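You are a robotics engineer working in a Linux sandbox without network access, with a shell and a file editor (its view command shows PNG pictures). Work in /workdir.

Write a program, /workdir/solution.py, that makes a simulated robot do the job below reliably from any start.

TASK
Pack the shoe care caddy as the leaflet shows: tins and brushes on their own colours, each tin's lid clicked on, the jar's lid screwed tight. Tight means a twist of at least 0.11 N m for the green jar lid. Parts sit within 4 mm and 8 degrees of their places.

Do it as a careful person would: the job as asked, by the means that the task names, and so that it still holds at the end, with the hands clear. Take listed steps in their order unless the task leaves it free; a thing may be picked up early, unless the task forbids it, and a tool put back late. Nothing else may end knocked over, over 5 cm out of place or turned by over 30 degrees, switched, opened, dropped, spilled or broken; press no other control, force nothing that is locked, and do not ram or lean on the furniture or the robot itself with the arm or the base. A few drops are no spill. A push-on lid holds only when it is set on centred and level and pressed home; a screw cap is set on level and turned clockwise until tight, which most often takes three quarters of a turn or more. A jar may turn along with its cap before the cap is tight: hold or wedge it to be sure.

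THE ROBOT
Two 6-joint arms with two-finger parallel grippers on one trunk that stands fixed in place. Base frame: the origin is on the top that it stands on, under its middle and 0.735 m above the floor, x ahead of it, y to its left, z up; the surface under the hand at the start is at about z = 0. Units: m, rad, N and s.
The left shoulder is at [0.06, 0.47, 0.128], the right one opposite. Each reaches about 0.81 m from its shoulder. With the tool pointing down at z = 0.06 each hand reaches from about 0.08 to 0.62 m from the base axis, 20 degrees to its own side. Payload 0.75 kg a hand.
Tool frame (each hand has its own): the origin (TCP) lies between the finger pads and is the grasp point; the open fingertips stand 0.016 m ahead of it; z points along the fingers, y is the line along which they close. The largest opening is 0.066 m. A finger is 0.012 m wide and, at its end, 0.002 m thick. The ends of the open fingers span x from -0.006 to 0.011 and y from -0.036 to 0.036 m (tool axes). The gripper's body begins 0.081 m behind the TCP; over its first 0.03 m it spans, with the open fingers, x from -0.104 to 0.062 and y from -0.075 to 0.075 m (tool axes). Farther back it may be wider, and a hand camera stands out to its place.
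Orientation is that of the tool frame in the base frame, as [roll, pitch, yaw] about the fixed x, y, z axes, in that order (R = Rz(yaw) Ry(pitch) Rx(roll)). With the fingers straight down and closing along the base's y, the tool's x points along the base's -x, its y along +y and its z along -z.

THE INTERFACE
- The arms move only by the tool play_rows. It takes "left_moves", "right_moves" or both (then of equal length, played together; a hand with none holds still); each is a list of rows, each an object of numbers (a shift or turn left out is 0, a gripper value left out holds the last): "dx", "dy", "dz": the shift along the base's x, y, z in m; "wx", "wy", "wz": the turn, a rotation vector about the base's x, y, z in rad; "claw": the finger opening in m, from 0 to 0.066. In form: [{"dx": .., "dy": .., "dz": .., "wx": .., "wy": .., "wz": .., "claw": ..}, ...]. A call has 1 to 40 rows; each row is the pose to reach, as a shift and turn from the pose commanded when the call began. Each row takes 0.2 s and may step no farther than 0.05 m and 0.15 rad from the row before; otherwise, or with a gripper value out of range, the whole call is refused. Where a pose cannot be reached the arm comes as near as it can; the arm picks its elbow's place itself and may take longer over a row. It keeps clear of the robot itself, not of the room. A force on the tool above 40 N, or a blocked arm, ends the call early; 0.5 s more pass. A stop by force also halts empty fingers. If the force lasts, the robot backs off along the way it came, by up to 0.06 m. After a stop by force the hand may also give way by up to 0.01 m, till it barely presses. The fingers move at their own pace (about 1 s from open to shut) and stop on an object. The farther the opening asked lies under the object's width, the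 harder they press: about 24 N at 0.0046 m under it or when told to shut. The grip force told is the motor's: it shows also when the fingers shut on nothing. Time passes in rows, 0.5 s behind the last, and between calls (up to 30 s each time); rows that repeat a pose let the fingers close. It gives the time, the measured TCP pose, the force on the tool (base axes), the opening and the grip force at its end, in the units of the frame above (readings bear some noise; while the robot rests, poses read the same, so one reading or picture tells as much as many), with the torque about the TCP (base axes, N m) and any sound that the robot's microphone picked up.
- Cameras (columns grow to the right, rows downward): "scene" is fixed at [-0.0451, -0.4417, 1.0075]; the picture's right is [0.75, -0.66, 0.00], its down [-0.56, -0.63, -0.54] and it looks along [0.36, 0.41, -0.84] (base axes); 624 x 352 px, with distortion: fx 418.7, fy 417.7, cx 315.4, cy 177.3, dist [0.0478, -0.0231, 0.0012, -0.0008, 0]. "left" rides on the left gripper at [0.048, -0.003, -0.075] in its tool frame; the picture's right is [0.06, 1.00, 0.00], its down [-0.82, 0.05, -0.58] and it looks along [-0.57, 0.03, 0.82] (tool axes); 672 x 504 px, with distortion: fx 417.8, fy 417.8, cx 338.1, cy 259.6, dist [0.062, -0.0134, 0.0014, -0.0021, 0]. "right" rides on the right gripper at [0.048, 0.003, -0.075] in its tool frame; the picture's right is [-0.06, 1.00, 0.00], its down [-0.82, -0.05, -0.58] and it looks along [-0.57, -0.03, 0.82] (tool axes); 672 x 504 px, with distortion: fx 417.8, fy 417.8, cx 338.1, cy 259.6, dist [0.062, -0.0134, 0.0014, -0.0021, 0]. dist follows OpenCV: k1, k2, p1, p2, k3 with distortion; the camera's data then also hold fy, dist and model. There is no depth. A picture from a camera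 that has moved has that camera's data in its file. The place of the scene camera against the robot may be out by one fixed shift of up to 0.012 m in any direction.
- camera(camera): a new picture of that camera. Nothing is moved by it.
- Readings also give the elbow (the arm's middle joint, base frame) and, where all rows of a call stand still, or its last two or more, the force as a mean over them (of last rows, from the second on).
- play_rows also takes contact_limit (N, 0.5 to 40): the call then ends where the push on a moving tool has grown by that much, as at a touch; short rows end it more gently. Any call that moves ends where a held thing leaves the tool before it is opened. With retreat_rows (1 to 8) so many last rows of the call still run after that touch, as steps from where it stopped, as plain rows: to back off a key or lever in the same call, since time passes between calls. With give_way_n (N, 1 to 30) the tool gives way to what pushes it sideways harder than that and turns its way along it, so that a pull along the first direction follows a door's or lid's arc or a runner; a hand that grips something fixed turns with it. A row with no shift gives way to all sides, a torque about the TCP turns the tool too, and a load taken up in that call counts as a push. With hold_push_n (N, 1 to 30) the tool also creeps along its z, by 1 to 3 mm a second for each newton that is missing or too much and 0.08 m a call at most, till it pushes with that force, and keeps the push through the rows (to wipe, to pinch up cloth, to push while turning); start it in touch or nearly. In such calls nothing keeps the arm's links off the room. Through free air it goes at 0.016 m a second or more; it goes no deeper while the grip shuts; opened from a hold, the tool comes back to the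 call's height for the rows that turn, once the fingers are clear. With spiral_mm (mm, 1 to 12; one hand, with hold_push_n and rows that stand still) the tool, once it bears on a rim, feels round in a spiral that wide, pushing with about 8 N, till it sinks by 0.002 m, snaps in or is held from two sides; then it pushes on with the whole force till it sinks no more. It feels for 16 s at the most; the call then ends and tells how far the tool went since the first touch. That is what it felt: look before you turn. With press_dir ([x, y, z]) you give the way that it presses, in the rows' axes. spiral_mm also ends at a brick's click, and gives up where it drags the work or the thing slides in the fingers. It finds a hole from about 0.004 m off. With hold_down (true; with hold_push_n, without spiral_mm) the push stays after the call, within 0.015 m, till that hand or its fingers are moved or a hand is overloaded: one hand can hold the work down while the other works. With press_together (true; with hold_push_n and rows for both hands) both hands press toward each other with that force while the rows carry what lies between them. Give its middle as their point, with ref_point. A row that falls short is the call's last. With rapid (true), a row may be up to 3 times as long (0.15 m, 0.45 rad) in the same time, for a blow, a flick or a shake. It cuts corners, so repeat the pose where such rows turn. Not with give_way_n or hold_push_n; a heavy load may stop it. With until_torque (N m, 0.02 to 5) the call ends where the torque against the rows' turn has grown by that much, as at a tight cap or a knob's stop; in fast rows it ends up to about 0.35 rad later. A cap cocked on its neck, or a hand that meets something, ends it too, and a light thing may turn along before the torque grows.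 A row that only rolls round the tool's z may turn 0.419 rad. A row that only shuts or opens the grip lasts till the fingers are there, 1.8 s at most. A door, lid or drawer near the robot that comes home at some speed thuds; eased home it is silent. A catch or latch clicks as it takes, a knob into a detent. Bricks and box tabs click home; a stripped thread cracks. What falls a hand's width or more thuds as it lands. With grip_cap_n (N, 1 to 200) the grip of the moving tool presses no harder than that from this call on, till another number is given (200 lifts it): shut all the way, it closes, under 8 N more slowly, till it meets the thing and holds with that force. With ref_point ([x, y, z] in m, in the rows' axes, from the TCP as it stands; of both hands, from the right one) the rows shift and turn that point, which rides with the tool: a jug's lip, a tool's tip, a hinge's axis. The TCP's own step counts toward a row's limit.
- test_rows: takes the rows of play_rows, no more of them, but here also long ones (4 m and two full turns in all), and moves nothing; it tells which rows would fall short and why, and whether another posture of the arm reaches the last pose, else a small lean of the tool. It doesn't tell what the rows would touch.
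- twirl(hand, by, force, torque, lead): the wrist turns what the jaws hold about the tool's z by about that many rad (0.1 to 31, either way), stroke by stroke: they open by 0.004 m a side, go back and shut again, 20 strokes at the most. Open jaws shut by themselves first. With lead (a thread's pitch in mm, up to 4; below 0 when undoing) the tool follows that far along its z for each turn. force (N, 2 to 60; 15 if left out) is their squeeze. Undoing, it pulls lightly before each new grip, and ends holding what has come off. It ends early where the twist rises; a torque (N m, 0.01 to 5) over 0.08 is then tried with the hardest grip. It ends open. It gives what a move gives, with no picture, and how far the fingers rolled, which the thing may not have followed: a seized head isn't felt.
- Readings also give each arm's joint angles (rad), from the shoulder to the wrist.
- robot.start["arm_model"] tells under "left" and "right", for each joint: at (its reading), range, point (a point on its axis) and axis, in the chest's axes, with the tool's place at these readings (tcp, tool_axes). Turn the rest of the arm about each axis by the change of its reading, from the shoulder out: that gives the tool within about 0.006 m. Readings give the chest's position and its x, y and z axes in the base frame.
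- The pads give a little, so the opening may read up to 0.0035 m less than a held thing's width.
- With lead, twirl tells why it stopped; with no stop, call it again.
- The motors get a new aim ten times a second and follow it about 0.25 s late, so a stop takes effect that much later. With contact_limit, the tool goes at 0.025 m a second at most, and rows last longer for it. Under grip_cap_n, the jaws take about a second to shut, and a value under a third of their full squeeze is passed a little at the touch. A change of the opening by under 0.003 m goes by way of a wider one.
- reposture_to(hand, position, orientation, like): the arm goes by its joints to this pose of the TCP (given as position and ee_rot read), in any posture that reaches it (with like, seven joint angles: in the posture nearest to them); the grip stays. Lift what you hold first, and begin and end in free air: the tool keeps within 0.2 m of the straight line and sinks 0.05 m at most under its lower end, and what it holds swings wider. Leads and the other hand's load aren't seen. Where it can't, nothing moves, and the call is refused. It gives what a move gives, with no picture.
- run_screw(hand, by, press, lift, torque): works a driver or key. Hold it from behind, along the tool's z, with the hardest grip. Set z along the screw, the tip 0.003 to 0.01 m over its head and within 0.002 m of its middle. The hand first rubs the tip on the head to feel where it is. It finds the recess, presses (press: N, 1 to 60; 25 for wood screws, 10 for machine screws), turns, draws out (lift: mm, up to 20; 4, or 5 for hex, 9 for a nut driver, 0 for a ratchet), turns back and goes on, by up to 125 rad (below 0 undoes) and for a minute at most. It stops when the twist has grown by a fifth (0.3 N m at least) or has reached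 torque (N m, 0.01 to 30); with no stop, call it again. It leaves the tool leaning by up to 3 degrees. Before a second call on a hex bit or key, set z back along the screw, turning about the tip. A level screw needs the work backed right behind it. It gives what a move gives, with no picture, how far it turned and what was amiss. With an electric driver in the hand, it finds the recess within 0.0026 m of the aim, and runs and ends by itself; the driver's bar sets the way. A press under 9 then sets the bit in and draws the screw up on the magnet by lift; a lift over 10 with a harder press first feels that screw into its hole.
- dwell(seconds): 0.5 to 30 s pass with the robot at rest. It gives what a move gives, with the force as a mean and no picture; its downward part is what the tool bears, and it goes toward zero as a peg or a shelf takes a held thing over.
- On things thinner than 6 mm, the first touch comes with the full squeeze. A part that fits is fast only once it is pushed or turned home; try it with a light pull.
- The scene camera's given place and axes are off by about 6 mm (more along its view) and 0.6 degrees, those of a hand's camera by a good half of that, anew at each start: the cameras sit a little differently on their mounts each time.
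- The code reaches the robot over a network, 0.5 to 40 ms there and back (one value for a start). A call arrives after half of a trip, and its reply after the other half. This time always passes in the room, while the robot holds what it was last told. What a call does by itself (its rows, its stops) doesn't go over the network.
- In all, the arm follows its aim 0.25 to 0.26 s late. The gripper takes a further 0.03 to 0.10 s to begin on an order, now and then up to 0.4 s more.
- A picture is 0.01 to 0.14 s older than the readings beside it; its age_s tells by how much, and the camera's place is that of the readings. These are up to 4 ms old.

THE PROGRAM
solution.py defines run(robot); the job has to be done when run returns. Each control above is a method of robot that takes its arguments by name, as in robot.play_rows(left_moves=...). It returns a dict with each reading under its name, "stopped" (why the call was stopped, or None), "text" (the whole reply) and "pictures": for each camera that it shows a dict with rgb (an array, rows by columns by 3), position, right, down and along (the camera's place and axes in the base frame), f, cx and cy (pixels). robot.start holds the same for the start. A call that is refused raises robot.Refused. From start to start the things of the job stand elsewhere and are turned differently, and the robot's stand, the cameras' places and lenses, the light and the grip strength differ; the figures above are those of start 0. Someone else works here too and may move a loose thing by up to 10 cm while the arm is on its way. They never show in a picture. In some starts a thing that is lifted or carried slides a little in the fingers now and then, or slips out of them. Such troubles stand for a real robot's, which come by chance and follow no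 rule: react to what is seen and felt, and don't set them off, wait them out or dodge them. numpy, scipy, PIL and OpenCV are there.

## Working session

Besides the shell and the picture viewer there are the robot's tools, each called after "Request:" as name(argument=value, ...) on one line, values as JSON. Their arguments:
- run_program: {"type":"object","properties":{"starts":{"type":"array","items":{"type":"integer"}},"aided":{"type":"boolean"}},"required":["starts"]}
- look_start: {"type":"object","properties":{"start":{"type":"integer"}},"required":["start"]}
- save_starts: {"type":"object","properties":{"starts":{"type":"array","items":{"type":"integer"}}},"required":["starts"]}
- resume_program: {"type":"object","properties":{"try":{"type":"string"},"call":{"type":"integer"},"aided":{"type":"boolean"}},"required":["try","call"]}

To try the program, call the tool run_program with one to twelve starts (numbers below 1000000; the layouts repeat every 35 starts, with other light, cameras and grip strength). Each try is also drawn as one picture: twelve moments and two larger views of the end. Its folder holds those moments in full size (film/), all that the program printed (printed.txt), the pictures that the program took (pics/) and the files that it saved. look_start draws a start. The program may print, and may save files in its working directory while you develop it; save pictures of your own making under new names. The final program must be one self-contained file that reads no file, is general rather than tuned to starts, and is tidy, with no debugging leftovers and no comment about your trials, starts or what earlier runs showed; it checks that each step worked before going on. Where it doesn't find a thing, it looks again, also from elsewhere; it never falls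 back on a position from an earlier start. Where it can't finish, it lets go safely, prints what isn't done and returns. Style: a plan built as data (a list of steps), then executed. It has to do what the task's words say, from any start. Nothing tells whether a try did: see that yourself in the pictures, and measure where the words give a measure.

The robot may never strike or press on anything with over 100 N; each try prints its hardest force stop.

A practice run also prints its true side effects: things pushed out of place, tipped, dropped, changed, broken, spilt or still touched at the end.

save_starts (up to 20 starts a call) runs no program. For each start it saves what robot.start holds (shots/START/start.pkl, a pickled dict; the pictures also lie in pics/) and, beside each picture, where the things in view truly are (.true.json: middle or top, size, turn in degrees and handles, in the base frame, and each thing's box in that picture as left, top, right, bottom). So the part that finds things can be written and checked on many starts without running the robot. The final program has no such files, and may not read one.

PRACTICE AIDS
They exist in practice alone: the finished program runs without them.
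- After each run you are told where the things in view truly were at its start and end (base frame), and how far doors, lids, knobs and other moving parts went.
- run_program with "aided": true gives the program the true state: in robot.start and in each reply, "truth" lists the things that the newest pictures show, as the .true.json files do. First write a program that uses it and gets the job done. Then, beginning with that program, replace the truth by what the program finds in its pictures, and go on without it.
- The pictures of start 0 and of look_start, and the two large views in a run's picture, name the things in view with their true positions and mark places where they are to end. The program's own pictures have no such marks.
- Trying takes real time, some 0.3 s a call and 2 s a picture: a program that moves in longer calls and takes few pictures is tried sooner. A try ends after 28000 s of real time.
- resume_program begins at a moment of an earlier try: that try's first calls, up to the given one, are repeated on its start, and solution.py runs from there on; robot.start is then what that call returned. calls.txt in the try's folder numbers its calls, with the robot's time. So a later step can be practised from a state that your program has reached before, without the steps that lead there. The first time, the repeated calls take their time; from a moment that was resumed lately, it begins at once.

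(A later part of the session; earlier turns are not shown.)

View /workdir/v/a.png

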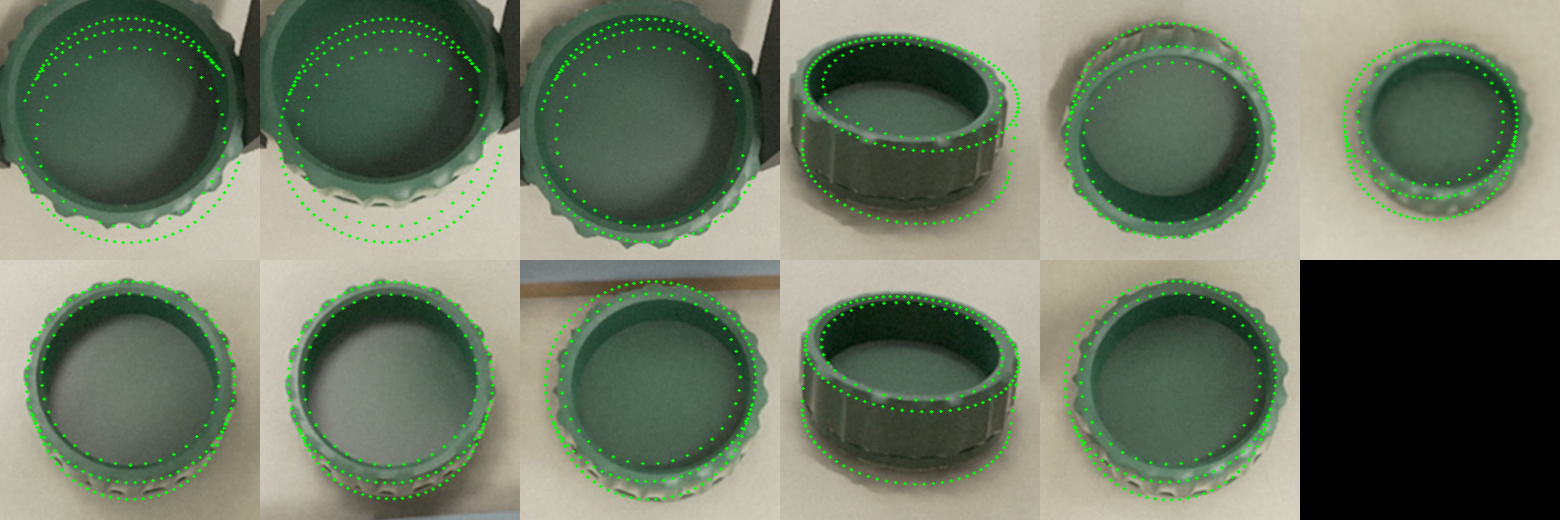

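```bash
cd /workdir && cat dev.cfg && ls && wc -l src/*.py dev0.py && ls runs 2>/dev/null | tail -3; ls -d */ 
```

```text
dict(only=['black brush','beige brush','red tin','red lid','jar','jar lid'],overturn=['black brush','beige brush','red lid','jar lid'])
__pycache__
an1.py
b1.py
bak
build.sh
bundle.py
c1.py
c2.py
c3.py
c4.py
c5.py
c6.py
c7.py
c8.py
c9.py
cal1.txt
cal2.pkl
cal3.pkl
cam.py
camerr.py
crops.py
data.py
dev.cfg
dev.py
dev0.py
devlog.py
devx.py
dump.py
e1.py
ed.py
edges.py
errm.py
errm2.py
errm3.py
exp1.py
exp2.py
exp3.py
exp4.py
exp5.py
exp6.py
exp7.py
exp8.py
exp9.py
f1.py
f10.py
f11.py
f12.py
f2.py
f3.py
f4.py
f5.py
f6.py
f7.py
f8.py
f9.py
fake.py
fitcal.py
fric.py
fric2.py
g1.py
g2.py
g3.py
g4.py
h1.py
h2.py
h3.py
j1.py
j2.py
j3.py
k1.py
kin.py
lay.py
lf.py
lib.py
ls_v.py
nl.sh
nt.sh
p1.py
p2.py
p3.py
p4.py
p5.py
p6.py
p7.py
p8.py
p9.py
p9b.py
paintpix.pkl
paintpix2.pkl
par.sh
pics
pix.npy
poses.pkl
pv.py
q1.py
q2.py
q3.py
r1.py
r2.py
r3.py
rp.py
rt.py
rt2.py
runs
s1.py
s2.py
sc.py
sc2.py
sh.py
shots
sm.sh
solution.py
src
st.sh
start0
stt.py
t1.py
t2.py
t3.py
t4.py
t5.py
t6.py
t7.py
t_brush.py
t_daub.py
t_horn.py
t_jar.py
tn.py
tools.py
truth_all.json
tune.py
v
views.pkl
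vm.py
vw.py
    89 src/a_math.py
   256 src/b_arm.py
    32 src/c00_paints.py
   129 src/c0_shapes.py
   127 src/c1_room.py
   191 src/d_models.py
   271 src/e_vision.py
   194 src/f_find.py
   286 src/g_cell.py
   345 src/h_pack.py
   239 src/i_job.py
    91 dev0.py
  2250 total
029_start38
029_start45
029_start53
__pycache__/
bak/
pics/
runs/
shots/
src/
start0/
v/
```

```bash
cd /workdir && cat src/i_job.py
```

```text
# ---------------------------------------------------------------- the job

POKE = pose(np.array([2.8, 0, 28.7]) * MM, tool_axes())
TIGHT = 0.11
WRIST_FRICTION = 0.05
ATTEMPTS = 5
REVIEW = [(0, -60, 0.27, 25, 30), (30, -60, 0.27, 80, 35)]


class Packer(Handler):
    """The steps of the job."""

    def named(self, name):
        return next(thing for thing in self.things if thing.name == name)

    def find(self, thing):
        self.locate([thing])
        if thing.frame is None:
            raise Trouble(thing.name + ' is not to be found')
        thing.frame = squared(thing.kind, thing.frame)
        if thing.kind is HORN and (thing.frame[:3, 1] @ (Z - X)) * (thing.place[:3, 1] @ X) > 0:
            thing.place = thing.place @ HORN.flip  # its slot takes it either way; its upper side goes toward the robot

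    def move(self, thing, leg):
        arm, width, tool, stop, cost = leg
        note('LEG', thing.name, arm.side, cost, 'from', at(thing.frame) * 1e3, 'z', tool[:3, 2] * 100, 'to', 'home' if stop is None else at(stop) * 1e3)
        self.take(arm, thing, width, tool)
        self.set_down(arm, thing.entry if stop is None else stop)
        self.let_go(arm)
        if stop is None:
            self.confirm(thing)

    def confirm(self, thing):
        """Whether a thing is at home; if one close look says no, it is looked at from other sides."""
        if thing.frame is None or not self.at_home(thing):
            thing.lose()
            self.find(thing)
        thing.packed = self.at_home(thing)
        return thing.packed

    def set_aside(self, thing):
        leg = self.first_leg(thing, aside=True)
        if leg is None:
            raise Trouble(thing.name + ' cannot be set aside')
        self.move(thing, leg)

    def make_room(self, thing):
        """Finds the fewest near things that bar the way to this one, and sets one of them aside."""
        covered = [other.under for other in self.things if other.packed]
        others = [other for other in self.things[1:] if other.frame is not None and not other.fast and other not in covered + [thing]]
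        others.sort(key=lambda other: min(size(at(other.frame) - at(frame)) for frame in (thing.frame, thing.home)))
        frames, barring = {other: other.frame for other in sorted(others[:7], key=lambda other: other.packed)}, []
        for other in frames:
            other.frame = None
        freed = self.first_leg(thing) is not None
        for other in reversed(frames):
            other.frame = frames[other]
            if freed and self.first_leg(thing) is None:
                other.frame = None
                barring.append(other)
        for other in barring:
            other.frame = frames[other]
        for other in barring:
            if self.first_leg(other, aside=True) is not None:
                return self.set_aside(other)
        thing.lose()
        raise Trouble(thing.name + ' is out of reach')

    def stranded(self, order):
        """The things that are best set aside now, as those before them will stand in the way."""
        def cost(thing, aside):
            leg = self.first_leg(thing, aside) if thing.frame is not None else None
            return np.inf if leg is None else leg[-1]

        frames, later = [thing.frame for thing in order], []
        for thing in order:
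            later.append(cost(thing, False))
            thing.frame = thing.home
        for thing, frame in zip(order, frames):
            thing.frame = frame
        return [thing for thing, worst in zip(order, later) if worst > 3 and cost(thing, True) + 1 < worst]

    def place(self, thing):
        """Gets a thing to its place, by as many legs as it takes."""
        for _ in range(7):
            self.find(thing)
            thing.packed = self.at_home(thing)
            if thing.packed:
                return
            leg = self.first_leg(thing)
            if leg is None:
                self.make_room(thing)
            else:
                self.move(thing, leg)
        raise Trouble(thing.name + ' does not stay in its place')

    def reach(self, lid, grip, opening, wound=False):
        """Brings the arm that suits it best to a pose at a lid, if asked with the wrist wound back."""
        options = [self.costs(arm, lid, lid.frame[None], 0.02, grip[None], np.array([opening])) for arm in self.arms]
        arm, (cost, tools) = min(zip(self.arms, options), key=lambda option: option[1][0].min())
        if not np.isfinite(cost).all():
            raise Trouble(lid.name + ' is out of reach')
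        tool = tools[0, 0]
        if wound:
            tool = tool @ pose(axes=about(Z, arm.limits[5, 0] + 0.3 - arm.solve(tool)[5]))
        self.approach(arm, lid, tool, opening)
        return arm

    def click(self, lid):
        """Presses a lid home with the shut fingertips."""
        arm = self.reach(lid, POKE, 0.0)
        for force in (8, 14, 20):
            if 'snap' not in arm.sounds:
                arm.press(force)
                note('press', force, arm.sounds)
        self.withdraw(arm, lid)
        if not lid.fast:
            lid.lose()
            lid.fast = self.confirm(lid) and lid.frame[2, 3] < lid.home[2, 3] + 0.5 * MM
        if not lid.fast:
            raise Trouble(lid.name + ' has not clicked on')

    def screw(self, lid):
        """Turns a lid clockwise, stroke by stroke, until it is down on the jar and has taken the torque twice running."""
        grips, opening = lid.kind.grips[lid.kind.usual], gape(lid.kind.widths[0], TAKING)
        torque = 0
        for _ in range(6):
            lid.frame = pose(at(lid.frame))
            arm = self.reach(lid, grips[grips[:, 2, 2].argmin()], opening, wound=True)
            arm.claw(0, grip_cap_n=12)
            before, torque = torque, arm.twist(0.6 * MM, TIGHT + 2 * WRIST_FRICTION)
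            note('twisted', arm.reply['stopped'], arm.q[5], '%.3f' % torque, arm.opening * 1e3, at(arm.tool()) * 1e3)
            arm.claw(opening, grip_cap_n=200)
            lid.frame = shifted(lid.frame, -min(2 * MM, lid.frame[2, 3] - lid.home[2, 3] + THREAD) * Z)
            self.withdraw(arm, lid)
            if not self.confirm(lid):
                break
            lid.fast = min(before, torque) > TIGHT + WRIST_FRICTION and lid.home[2, 3] - lid.frame[2, 3] > THREAD - 2 * MM
            if lid.fast:
                return
        raise Trouble(lid.name + ' is not tight')

    def recover(self):
        """Frees the hands after a mishap: puts down what is held, else opens and backs off."""
        for arm in self.arms:
            thing = arm.held
            if thing is not None and arm.gripping:
                self.put_away(arm)
            elif thing is not None:
                arm.held, thing.last_seen = None, arm.tool() @ arm.grip
                arm.claw(gape(max(arm.width, arm.opening), LEAVING))
            if self.gaps(arm, arm.q, hand_balls(arm.opening)).min() < 0.012:
                self.glide(arm, arm.tool() @ pose(-0.03 * Z))

    def review(self):
        """Looks over the caddy; what is not seen in its place is no longer counted as packed."""
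        views = self.tour(REVIEW)
        covered = [thing.under for thing in self.things if thing.packed]
        for thing in self.things:
            near = facing(views, thing.shape, thing.frame) if thing.packed and thing not in covered else []
            if near:
                seen = Sighting(near, thing.shape, thing.frame, spread(2 * MM, 0.04), self.screens(thing))
                note('review', thing, seen, thing.frame)
                thing.frame = seen.frame
                if seen.share < 0.3 or not self.at_home(thing):
                    thing.lose()

    def done(self, action, name):
        thing = self.named(name)
        return thing.packed and (action == 'place' or thing.fast)

    def ready(self, action, name):
        thing = self.named(name)
        return thing.packed if action != 'place' else thing.under is None or thing.under.packed

    def attempt(self, action, *arguments):
        """Does something; if that goes wrong, frees the hands again. Returns whether it worked."""
        try:
            self.tried = []
            action(*arguments)
            return True
        except Trouble as trouble:
            note('TROUBLE', trouble)
        for _ in range(6):
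            self.shunned, self.tried = self.shunned + self.tried, []
            try:
                self.recover()
                return False
            except Trouble as trouble:
                note('RECOVER FAILED', trouble)
        raise Trouble('a hand cannot be freed')

    def execute(self, plan):
        order = [self.named(name) for action, name in plan if action == 'place']
        self.attempt(self.locate, self.things, self.survey())
        note('found')
        for thing in self.stranded(order):
            self.attempt(self.set_aside, thing)
        failures, reviewed = dict.fromkeys(plan, 0), False
        while True:
            steps = [step for step in plan if not self.done(*step) and self.ready(*step) and failures[step] < ATTEMPTS]
            if steps:
                action, name = steps[0]
                note('STEP', action, name)
                failures[action, name] += 0.5 if self.attempt(getattr(self, action), self.named(name)) else 1
                reviewed = False
            elif reviewed:
                break
            else:
                reviewed = True
                self.attempt(self.review)


# The leaflet's steps, in its order.
PLAN = [('place', 'first dauber'), ('place', 'second dauber'), ('place', 'horn'),
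        ('place', 'eraser'), ('place', 'stick'),
        ('place', 'black brush'), ('place', 'beige brush'),
        ('place', 'red tin'), ('place', 'blue tin'), ('place', 'yellow tin'),
        ('place', 'red lid'), ('click', 'red lid'),
        ('place', 'blue lid'), ('click', 'blue lid'),
        ('place', 'yellow lid'), ('click', 'yellow lid'),
        ('place', 'jar'), ('place', 'jar lid'), ('screw', 'jar lid')]


def run(robot):
    packer = Packer(robot)
    note('packer', packer)
    try:
        packer.execute(PLAN)
    except Trouble as trouble:
        print('Stopped:', trouble)
    for arm in packer.arms:
        try:
            packer.park(arm)
        except Trouble as trouble:
            print('The', arm.side, 'arm is not parked:', trouble)
    for step in PLAN:
        if not packer.done(*step):
            print('Not done:', *step)
```

```bash
cd /workdir && cat src/c00_paints.py src/d_models.py
```

```text
# ---------------------------------------------------------------- paints

GLINT = (205, 200, 190)

# Colour, scatter of its brightness, depth of its shadows, gloss and scatter of its hue.
PAINTS = {
    'any': ((185, 172, 148), 0.15, 0.45, 0.02, 0.08),
    'table': ((216, 203, 173), 0.08, 0.1, 0.008, 0.015),
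    'mat': ((138, 149, 148), 0.06, 0.1, 0.001, 0.015),
    'wood': ((163, 112, 71), 0.08, 0.14, 0.003, 0.015),
    'hole': ((58, 35, 16), 0.27, 0.13, 0.001, 0.02),
    'red': ((162, 62, 50), 0.1, 0.15, 0.012, 0.035),
    'blue': ((65, 88, 125), 0.1, 0.17, 0.02, 0.025),
    'yellow': ((212, 165, 52), 0.1, 0.12, 0.015, 0.03),
    'black': ((82, 77, 67), 0.3, 0.1, 0.01, 0.015),
    'cream': ((206, 189, 151), 0.06, 0.08, 0.008, 0.015),
    'red wax': ((112, 66, 53), 0.08, 0.04, 0.006, 0.02),
    'blue wax': ((75, 72, 75), 0.08, 0.04, 0.006, 0.02),
    'yellow wax': ((187, 125, 62), 0.08, 0.04, 0.008, 0.02),
    'white': ((221, 210, 184), 0.1, 0.25, 0.008, 0.02),
    'green': ((72, 102, 70), 0.1, 0.12, 0.005, 0.035),
    'label': ((70, 88, 64), 0.22, 0.08, 0.05, 0.02),
    'teal': ((48, 108, 97), 0.3, 0.06, 0.004, 0.025),
    'purple': ((92, 60, 104), 0.3, 0.14, 0.012, 0.035),
    'grey': ((208, 194, 164), 0.1, 0.35, 0.005, 0.018),
    'beech': ((195, 149, 91), 0.08, 0.14, 0.004, 0.027),
    'bristle': ((88, 76, 62), 0.15, 0.1, 0.008, 0.015),
    'orange': ((188, 100, 50), 0.09, 0.08, 0.015, 0.035),
    'soot': ((28, 26, 21), 0.35, 0.15, 0.001, 0.02),
    'tufts': ((190, 177, 140), 0.06, 0.15, 0.004, 0.02),
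    'tan': ((100, 86, 58), 0.4, 0.15, 0.004, 0.025),
}
# ---------------------------------------------------------------- what stands on the table

MAT_TOP, DECK_TOP, RACK_TOP = 8 * MM, 31 * MM, 54 * MM

MAT = Part('mat', slab(0, 319.3, 879.3, x=9), slab(8, 319.3, 879.3, x=9))
CADDY = Shape(
    MAT, Part('wood', slab(5, 194, 320), slab(31, 194, 320)),
    Part('wood', slab(25, 44, 320, x=75), slab(54, 44, 320, x=75)),
    mark('red', disc(31, 51.5, -59, 115)), mark('blue', disc(31, 51.5, -59, 40)),
    mark('yellow', disc(31, 51.5, -59, -35)), mark('wood', slab(31, 45.6, 45.6, 0, -59, -115)),
    mark('black', slab(31, 36.2, 114.4, 0, 11, 78)), mark('cream', slab(31, 36.2, 114.4, 0, 11, -78)),
    mark('hole', disc(54, 27.4, 75, -126)), mark('hole', slab(54, 21.4, 41.4, 0, 75, -60)),
    mark('hole', slab(54, 7.4, 24.8, 0, 75, 8)), mark('hole', disc(54, 14.2, 75, 70)),
    mark('hole', disc(54, 14.2, 75, 128)), spacing=7 * MM)
BARE_CADDY = Shape(*CADDY.parts[1:], spacing=4 * MM)
BARE_CADDY.edges = BARE_CADDY.edges[BARE_CADDY.edges[:, 2] > MAT_TOP + MM]

TABLE = Shape(Part('table', slab(-30, 802, 1205, x=-9, y=2.5), slab(0, 802, 1205, x=-9, y=2.5)), spacing=0.1)
WALLS = Shape(Part('table', slab(0, 1200, 200, y=705), slab(900, 1200, 200, y=705)),
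              Part('table', slab(0, 200, 1600, x=492), slab(900, 200, 1600, x=492)), spacing=0.2)
LEAFLET = Shape(Part('any', slab(0, 194, 422, x=284), slab(266, 8, 422, x=284)), spacing=0.05)
FOG = Shape(Part('any', slab(-200, 700, 1200, x=40), slab(0, 700, 1200, x=40)), spacing=0.2)
HAZE = Shape(Part('any', disc(-200, 320), disc(0, 320)), spacing=0.2)
POLE = Shape(Part('any', disc(0, 84), disc(650, 84), disc(650, 84, x=-200)), spacing=0.1)
PEDESTAL = Shape(Part('any', *(slab(z, *sides) for z in (0, 25) for sides in ((204, 90), (90, 204)))),
                 Part('any', disc(0, 150), disc(100, 150)), spacing=0.1)


# ---------------------------------------------------------------- the loose things

PAD = np.array([3.0, 0.0, 10.0]) * MM
LENS = np.array([48.0, 0.0, -75.0]) * MM
ROUND = 24
SPARE = 3.5  # the cost of a pinch that is kept for things that lie awkwardly
STANDOFF, TAKING, LEAVING = 0.045, 0.008, 0.004
UPRIGHT, OVERTURNED, ON_SIDE = np.eye(3), about(X, np.pi), about(X, np.pi / 2)
ON_EDGE = about(Y, np.pi / 2)


def gape(width, room):
    """How far the fingers open round a width."""
    return np.minimum(width + 2 * room, WIDE)


def foot_in_view(shape, tool):
    """The share of a held thing's lowest edge that the hand camera sees, and not end on."""
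    foot, eye = shape.edges[shape.edges[:, 2] < 1.6 * MM, :3], carry(tool, LENS[None])[0]
    rays = carry(inverse(tool), foot) - LENS
    shown = np.abs(np.arctan2(-rays[:, 0], rays[:, 2]) - 34 * DEG) < 27 * DEG
    return (shown & ~shape.hides(foot, eye) & (size(unit(eye - foot)[:, :2]) > 5 * DEG)).mean()


def hand_fits(shape, tool, width):
    """Whether the hand can shut on a thing at this pose, and back off it with the fingers a little open."""
    def room(opening, backs):
        hand = hand_balls(opening)
        return (shape.height(carry(tool @ pose(-np.outer(backs, Z)), hand[:, :3])) - hand[:, 3]).min()

    return room(width + 2 * MM, [0]) > -0.6 * MM and room(gape(width, LEAVING), np.arange(5 * MM, STANDOFF, 5 * MM)) > 2 * MM


def flipped(axis, height):
    """Half a turn about an axis through a point so many mm up a thing."""
    return shifted(pose(axes=about(axis, np.pi)) @ pose(-height * MM * Z), height * MM * Z)


class Kind:
    """A sort of thing: its shape, how many turns about its z leave it the same, how it can lie and be held.

    A pinch is a point in it (x, y and z, each one value or several), the axis along which the fingers close, the
    width there (mm) and a cost. Let go at a tilt of `topples`, it tips onto its foot. Turned by `flip`, it looks
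    much the same.
    """

    def __init__(self, shape, turns, rests, pinches, topples=(), flip=None, pad=PAD):
        self.shape, self.turns, self.rests, self.topples, self.flip = shape, turns, np.array(rests), topples, flip
        self.twins = pose(axes=about(Z, np.arange(turns) * 2 * np.pi / turns))
        self.lows = (self.rests[:, None] @ axes_of(self.twins))[:, :, 2].reshape(-1, 3)
        grips = []
        for *values, closing, width, cost in pinches:
            ahead, sides = -Y if closing[2] else -Z, (closing, -closing)[:1 + (turns % 2 or closing is Z)]
            points = np.reshape(np.meshgrid(*values), (3, -1)).T * MM
            for point, side, pitch in product(points, sides, np.arange(-180, 180, 15) * DEG):
                axes = about(side, pitch) @ np.stack([np.cross(side, ahead), side, ahead], 1)
                tool = pose(point - axes @ pad, axes)
                outward = axes[:, 2] @ unit(point - shape.middle)
                if (outward < 0.1 or cost >= SPARE) and hand_fits(shape, tool, width * MM):
                    blind = (foot_in_view(shape, tool) < 0.1) * (point[2] / 0.05) ** 2
                    grips.append((tool, width * MM, cost + blind, cost < SPARE))
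        self.grips, self.widths, self.costs, self.usual = map(np.array, zip(*grips))


def tin(colour):
    shape = Shape(Part(colour, disc(0, 50), disc(22, 50)), mark(colour + ' wax', disc(22, 46.5)))
    return Kind(shape, ROUND, [UPRIGHT, OVERTURNED, ON_SIDE],
                [(0, 0, 18.5, Y, 50, 0), (0, 0, 4, Y, 50, 1), (0, 0, 11, Y, 50, SPARE), (0, 14, 11, Z, 22, SPARE)],
                flip=flipped(X, 11))


def tin_lid(colour):
    shape = Shape(Part(colour, disc(0, 53.6), disc(9, 53.6), disc(10, 52)),
                  mark(colour, disc(10, 46.5)), mark(colour, disc(10, 43.5)), mark(colour, disc(0, 50.6), Z), pattern=(12, 12, 1))
    return Kind(shape, ROUND, [UPRIGHT, OVERTURNED, ON_SIDE],
                [(0, 0, 8.7, Y, 53.6, 0), (0, 0, 10.5, Y, 53.6, 0.6), (0, 0, (-0.5, 1.3, 5), Y, 53.6, SPARE)],
                flip=flipped(X, 5))


def brush(back, bristles, tips):
    levels = [(18.4, 4), (19.6, 1.2), (22.5, 0.1), (28, 0.1), (31, 0.85), (33.2, 2.9), (34, 5.6)]
    shape = Shape(Part(back, *(slab(z, 120 - 2 * inset, 40 - 2 * inset, 6.6 - inset) for z, inset in levels)),
                  Part(bristles, slab(0, 111, 32.8), slab(19, 111, 32.8)), mark(tips, slab(0, 111, 32.8), Z),
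                  spacing=4 * MM, pattern=(45, 10, -1))
    return Kind(shape, 2, [UPRIGHT, OVERTURNED, ON_SIDE],
                [(0, 0, 27, Y, 40, 0), (0, 0, 10, Y, 33, 1), (0, 12, 17, Z, 34, 1), ((-36, 36), 0, 27, Y, 40, SPARE),
                 ((-36, 0, 36), 0, 4, Y, 33, SPARE), ((-36, 36), 12, 17, Z, 34, SPARE)],
                [about(X, 28 * DEG), about(Y, 40 * DEG), about(Y, 52 * DEG)], flipped(X, 17))


LABEL = np.array([[22, y, z] for y in (-17, 17) for z in (12.7, 32.7)])
JAR = Kind(Shape(Part('white', *(slab(z, 44 - 2 * inset, 44 - 2 * inset, 4 - inset)
                                 for z, inset in ((0, 3.3), (1, 1), (3.5, 0), (34.5, 0), (36.7, 1), (37.7, 3.2)))),
                 Part('white', disc(30, 34), disc(48.2, 34), disc(49, 32.4)),
                 *(mark('label', LABEL @ about(Z, k * np.pi / 2).T, about(Z, k * np.pi / 2) @ -X) for k in range(4))),
           4, [UPRIGHT, OVERTURNED, ON_SIDE],
           [(0, 0, 26, Y, 44, 0), (0, 0, 12, Y, 44, 1), ((-12, 0, 12), 0, (4, 32), Y, 44, SPARE)]
           + [(0, 0, 47, about(Z, k * np.pi / 8) @ Y, 34, 0.6) for k in range(4)])
JAR_LID = Kind(Shape(Part('green', disc(0, 41), disc(14, 41)), mark('green', disc(0, 34.5), Z), pattern=(12, 12, -1)),
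               ROUND, [UPRIGHT, OVERTURNED, ON_SIDE], [(0, 0, 10, Y, 41, 0), (0, 0, (3, 7), Y, 41, SPARE)],
               flip=flipped(X, 7), pad=PAD * Z)
STICK = Kind(Shape(Part('teal', disc(0, 26), disc(51, 26)), Part('white', disc(51, 26), disc(76, 26), disc(78, 22.8))),
             ROUND, [UPRIGHT, ON_SIDE], [(0, 0, 58, Y, 26, 0), (0, 0, (10, 36, 70), Y, 26, SPARE)])
ERASER = Kind(Shape(Part('grey', *(slab(z, 40 - 2 * inset, 20 - 2 * inset, 2 - inset)
                                   for z, inset in ((0, 1.4), (0.6, 0.4), (2, 0), (56, 0), (57.4, 0.4), (58, 1.4)))),
                    Part('purple', slab(16, 40.4, 20.4, 1.5), slab(52, 40.4, 20.4, 1.5))),
              2, [UPRIGHT, ON_SIDE, ON_EDGE],
              [(0, 0, 46, Y, 20, 0), (0, 0, 46, X, 40, 0.1), ((-11, 11), 0, (9, 29, 49), Y, 20, SPARE),
               (0, (-6, 6), (9, 29, 49), X, 40, SPARE), (0, 6, 29, Z, 58, SPARE + 1)], flip=flipped(X, 34))
DAUBER = Kind(Shape(Part('beech', disc(0, 12), disc(0.6, 13), disc(71, 13)),
                    Part('beech', disc(70.2, 12.7), disc(78, 23), disc(85, 23)),
                    Part('bristle', disc(85, 20.2), disc(102.2, 26), disc(104, 8))),
              ROUND, [UPRIGHT, about(X, 86.4 * DEG)],
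              [(0, 0, 52.5, Y, 13, 0), (0, 0, 97, Y, 25, 0.1), (0, 0, (10, 31), Y, 13, SPARE), (0, 0, 81.5, Y, 23, SPARE)])
HORN = Kind(shell('orange', 3, [(0, 11.3, 1), (40, 11.6, 1.2), (54.5, 13, 2.2), (72, 16.5, 3.9), (85, 19, 5.5),
                                (105.4, 19, 5.3), (116.2, 13.8, 2.7), (120, 7, 0.5)]),
            1, [UPRIGHT, about(X, 89 * DEG), about(X, -87.3 * DEG)],
            [(0, 0, 100, Y, 6, 0), (0, 2, 92, X, 38, 2), (0, 7.5, 92, X, 38, 2.5), (0, -7.5, 52, X, 25.5, 3),
             (0, 0, (12, 32), X, 23, SPARE), (0, -1, 12, Y, 4, SPARE)], flip=flipped(Z, 0))
BLOCK = Kind(Shape(Part('beech', slab(0, 45, 165), slab(30, 45, 165)), mark('hole', disc(30, 14.3, y=55)),
                   mark('hole', disc(30, 14.3)), mark('hole', slab(30, 7.4, 24.8, y=-55)), spacing=5 * MM),
             1, [UPRIGHT], [(0, 0, 25, X, 45, 0)])


class Thing:
    """A loose thing: where it is, if known, and where it belongs: in a pocket with this rim, or on another thing."""

    def __init__(self, name, kind, place=(0, 0, 0), rim=0, turn=0, lean=0, under=None):
        self.name, self.kind, self.shape, self.lean, self.under = name, kind, kind.shape, lean * DEG, under
        self.place, self.depth = pose(np.array(place) * MM, about(Z, turn * DEG)), (rim - place[2]) * MM
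        self.frame, self.last_seen, self.packed, self.fast = None, None, False, False

    @property
    def home(self):
        if self.under is None or not self.under.packed or self.under.frame is None:
            return self.place
        return shifted(self.place, (at(self.under.frame) - at(self.place)).clip(-MM, MM) * [1, 1, 0])

    @property
    def entry(self):
        """The pose in which it is let go: at home, or leaning away from the rack to leave the hand room."""
        return nudge(self.home, [0, 0, self.shape.high[1] * np.sin(self.lean), 0, -self.lean, 0])

    def lose(self):
        """Gives up its pose; it is to be looked for there first, or at home if it was near that."""
        if self.frame is not None:
            self.last_seen = self.home if size(at(self.frame) - at(self.home)) < 0.02 else self.frame
        self.frame, self.packed, self.fast = None, False, False


def parts_list():
    jar = Thing('jar', JAR, (-59, -115, 22), 31)
    things = [Thing('block', BLOCK),
              Thing('first dauber', DAUBER, (75, 128, 22), 54), Thing('second dauber', DAUBER, (75, 70, 22), 54),
              Thing('horn', HORN, (75, 8, 22), 54, 90), Thing('eraser', ERASER, (75, -60, 22), 54, 90),
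              Thing('stick', STICK, (75, -126, 22), 54),
              Thing('black brush', brush('black', 'soot', 'black'), (11, 78, 22), 31, 90, 8),
              Thing('beige brush', brush('beech', 'tan', 'tufts'), (11, -78, 22), 31, 90, 3),
              jar, Thing('jar lid', JAR_LID, (-59, -115, 64.5), 71, under=jar)]
    for colour, y in (('red', 115), ('blue', 40), ('yellow', -35)):
        things.append(Thing(colour + ' tin', tin(colour), (-59, y, 22), 31))
        things.append(Thing(colour + ' lid', tin_lid(colour), (-59, y, 37.5), 44, under=things[-1]))
    return things
```

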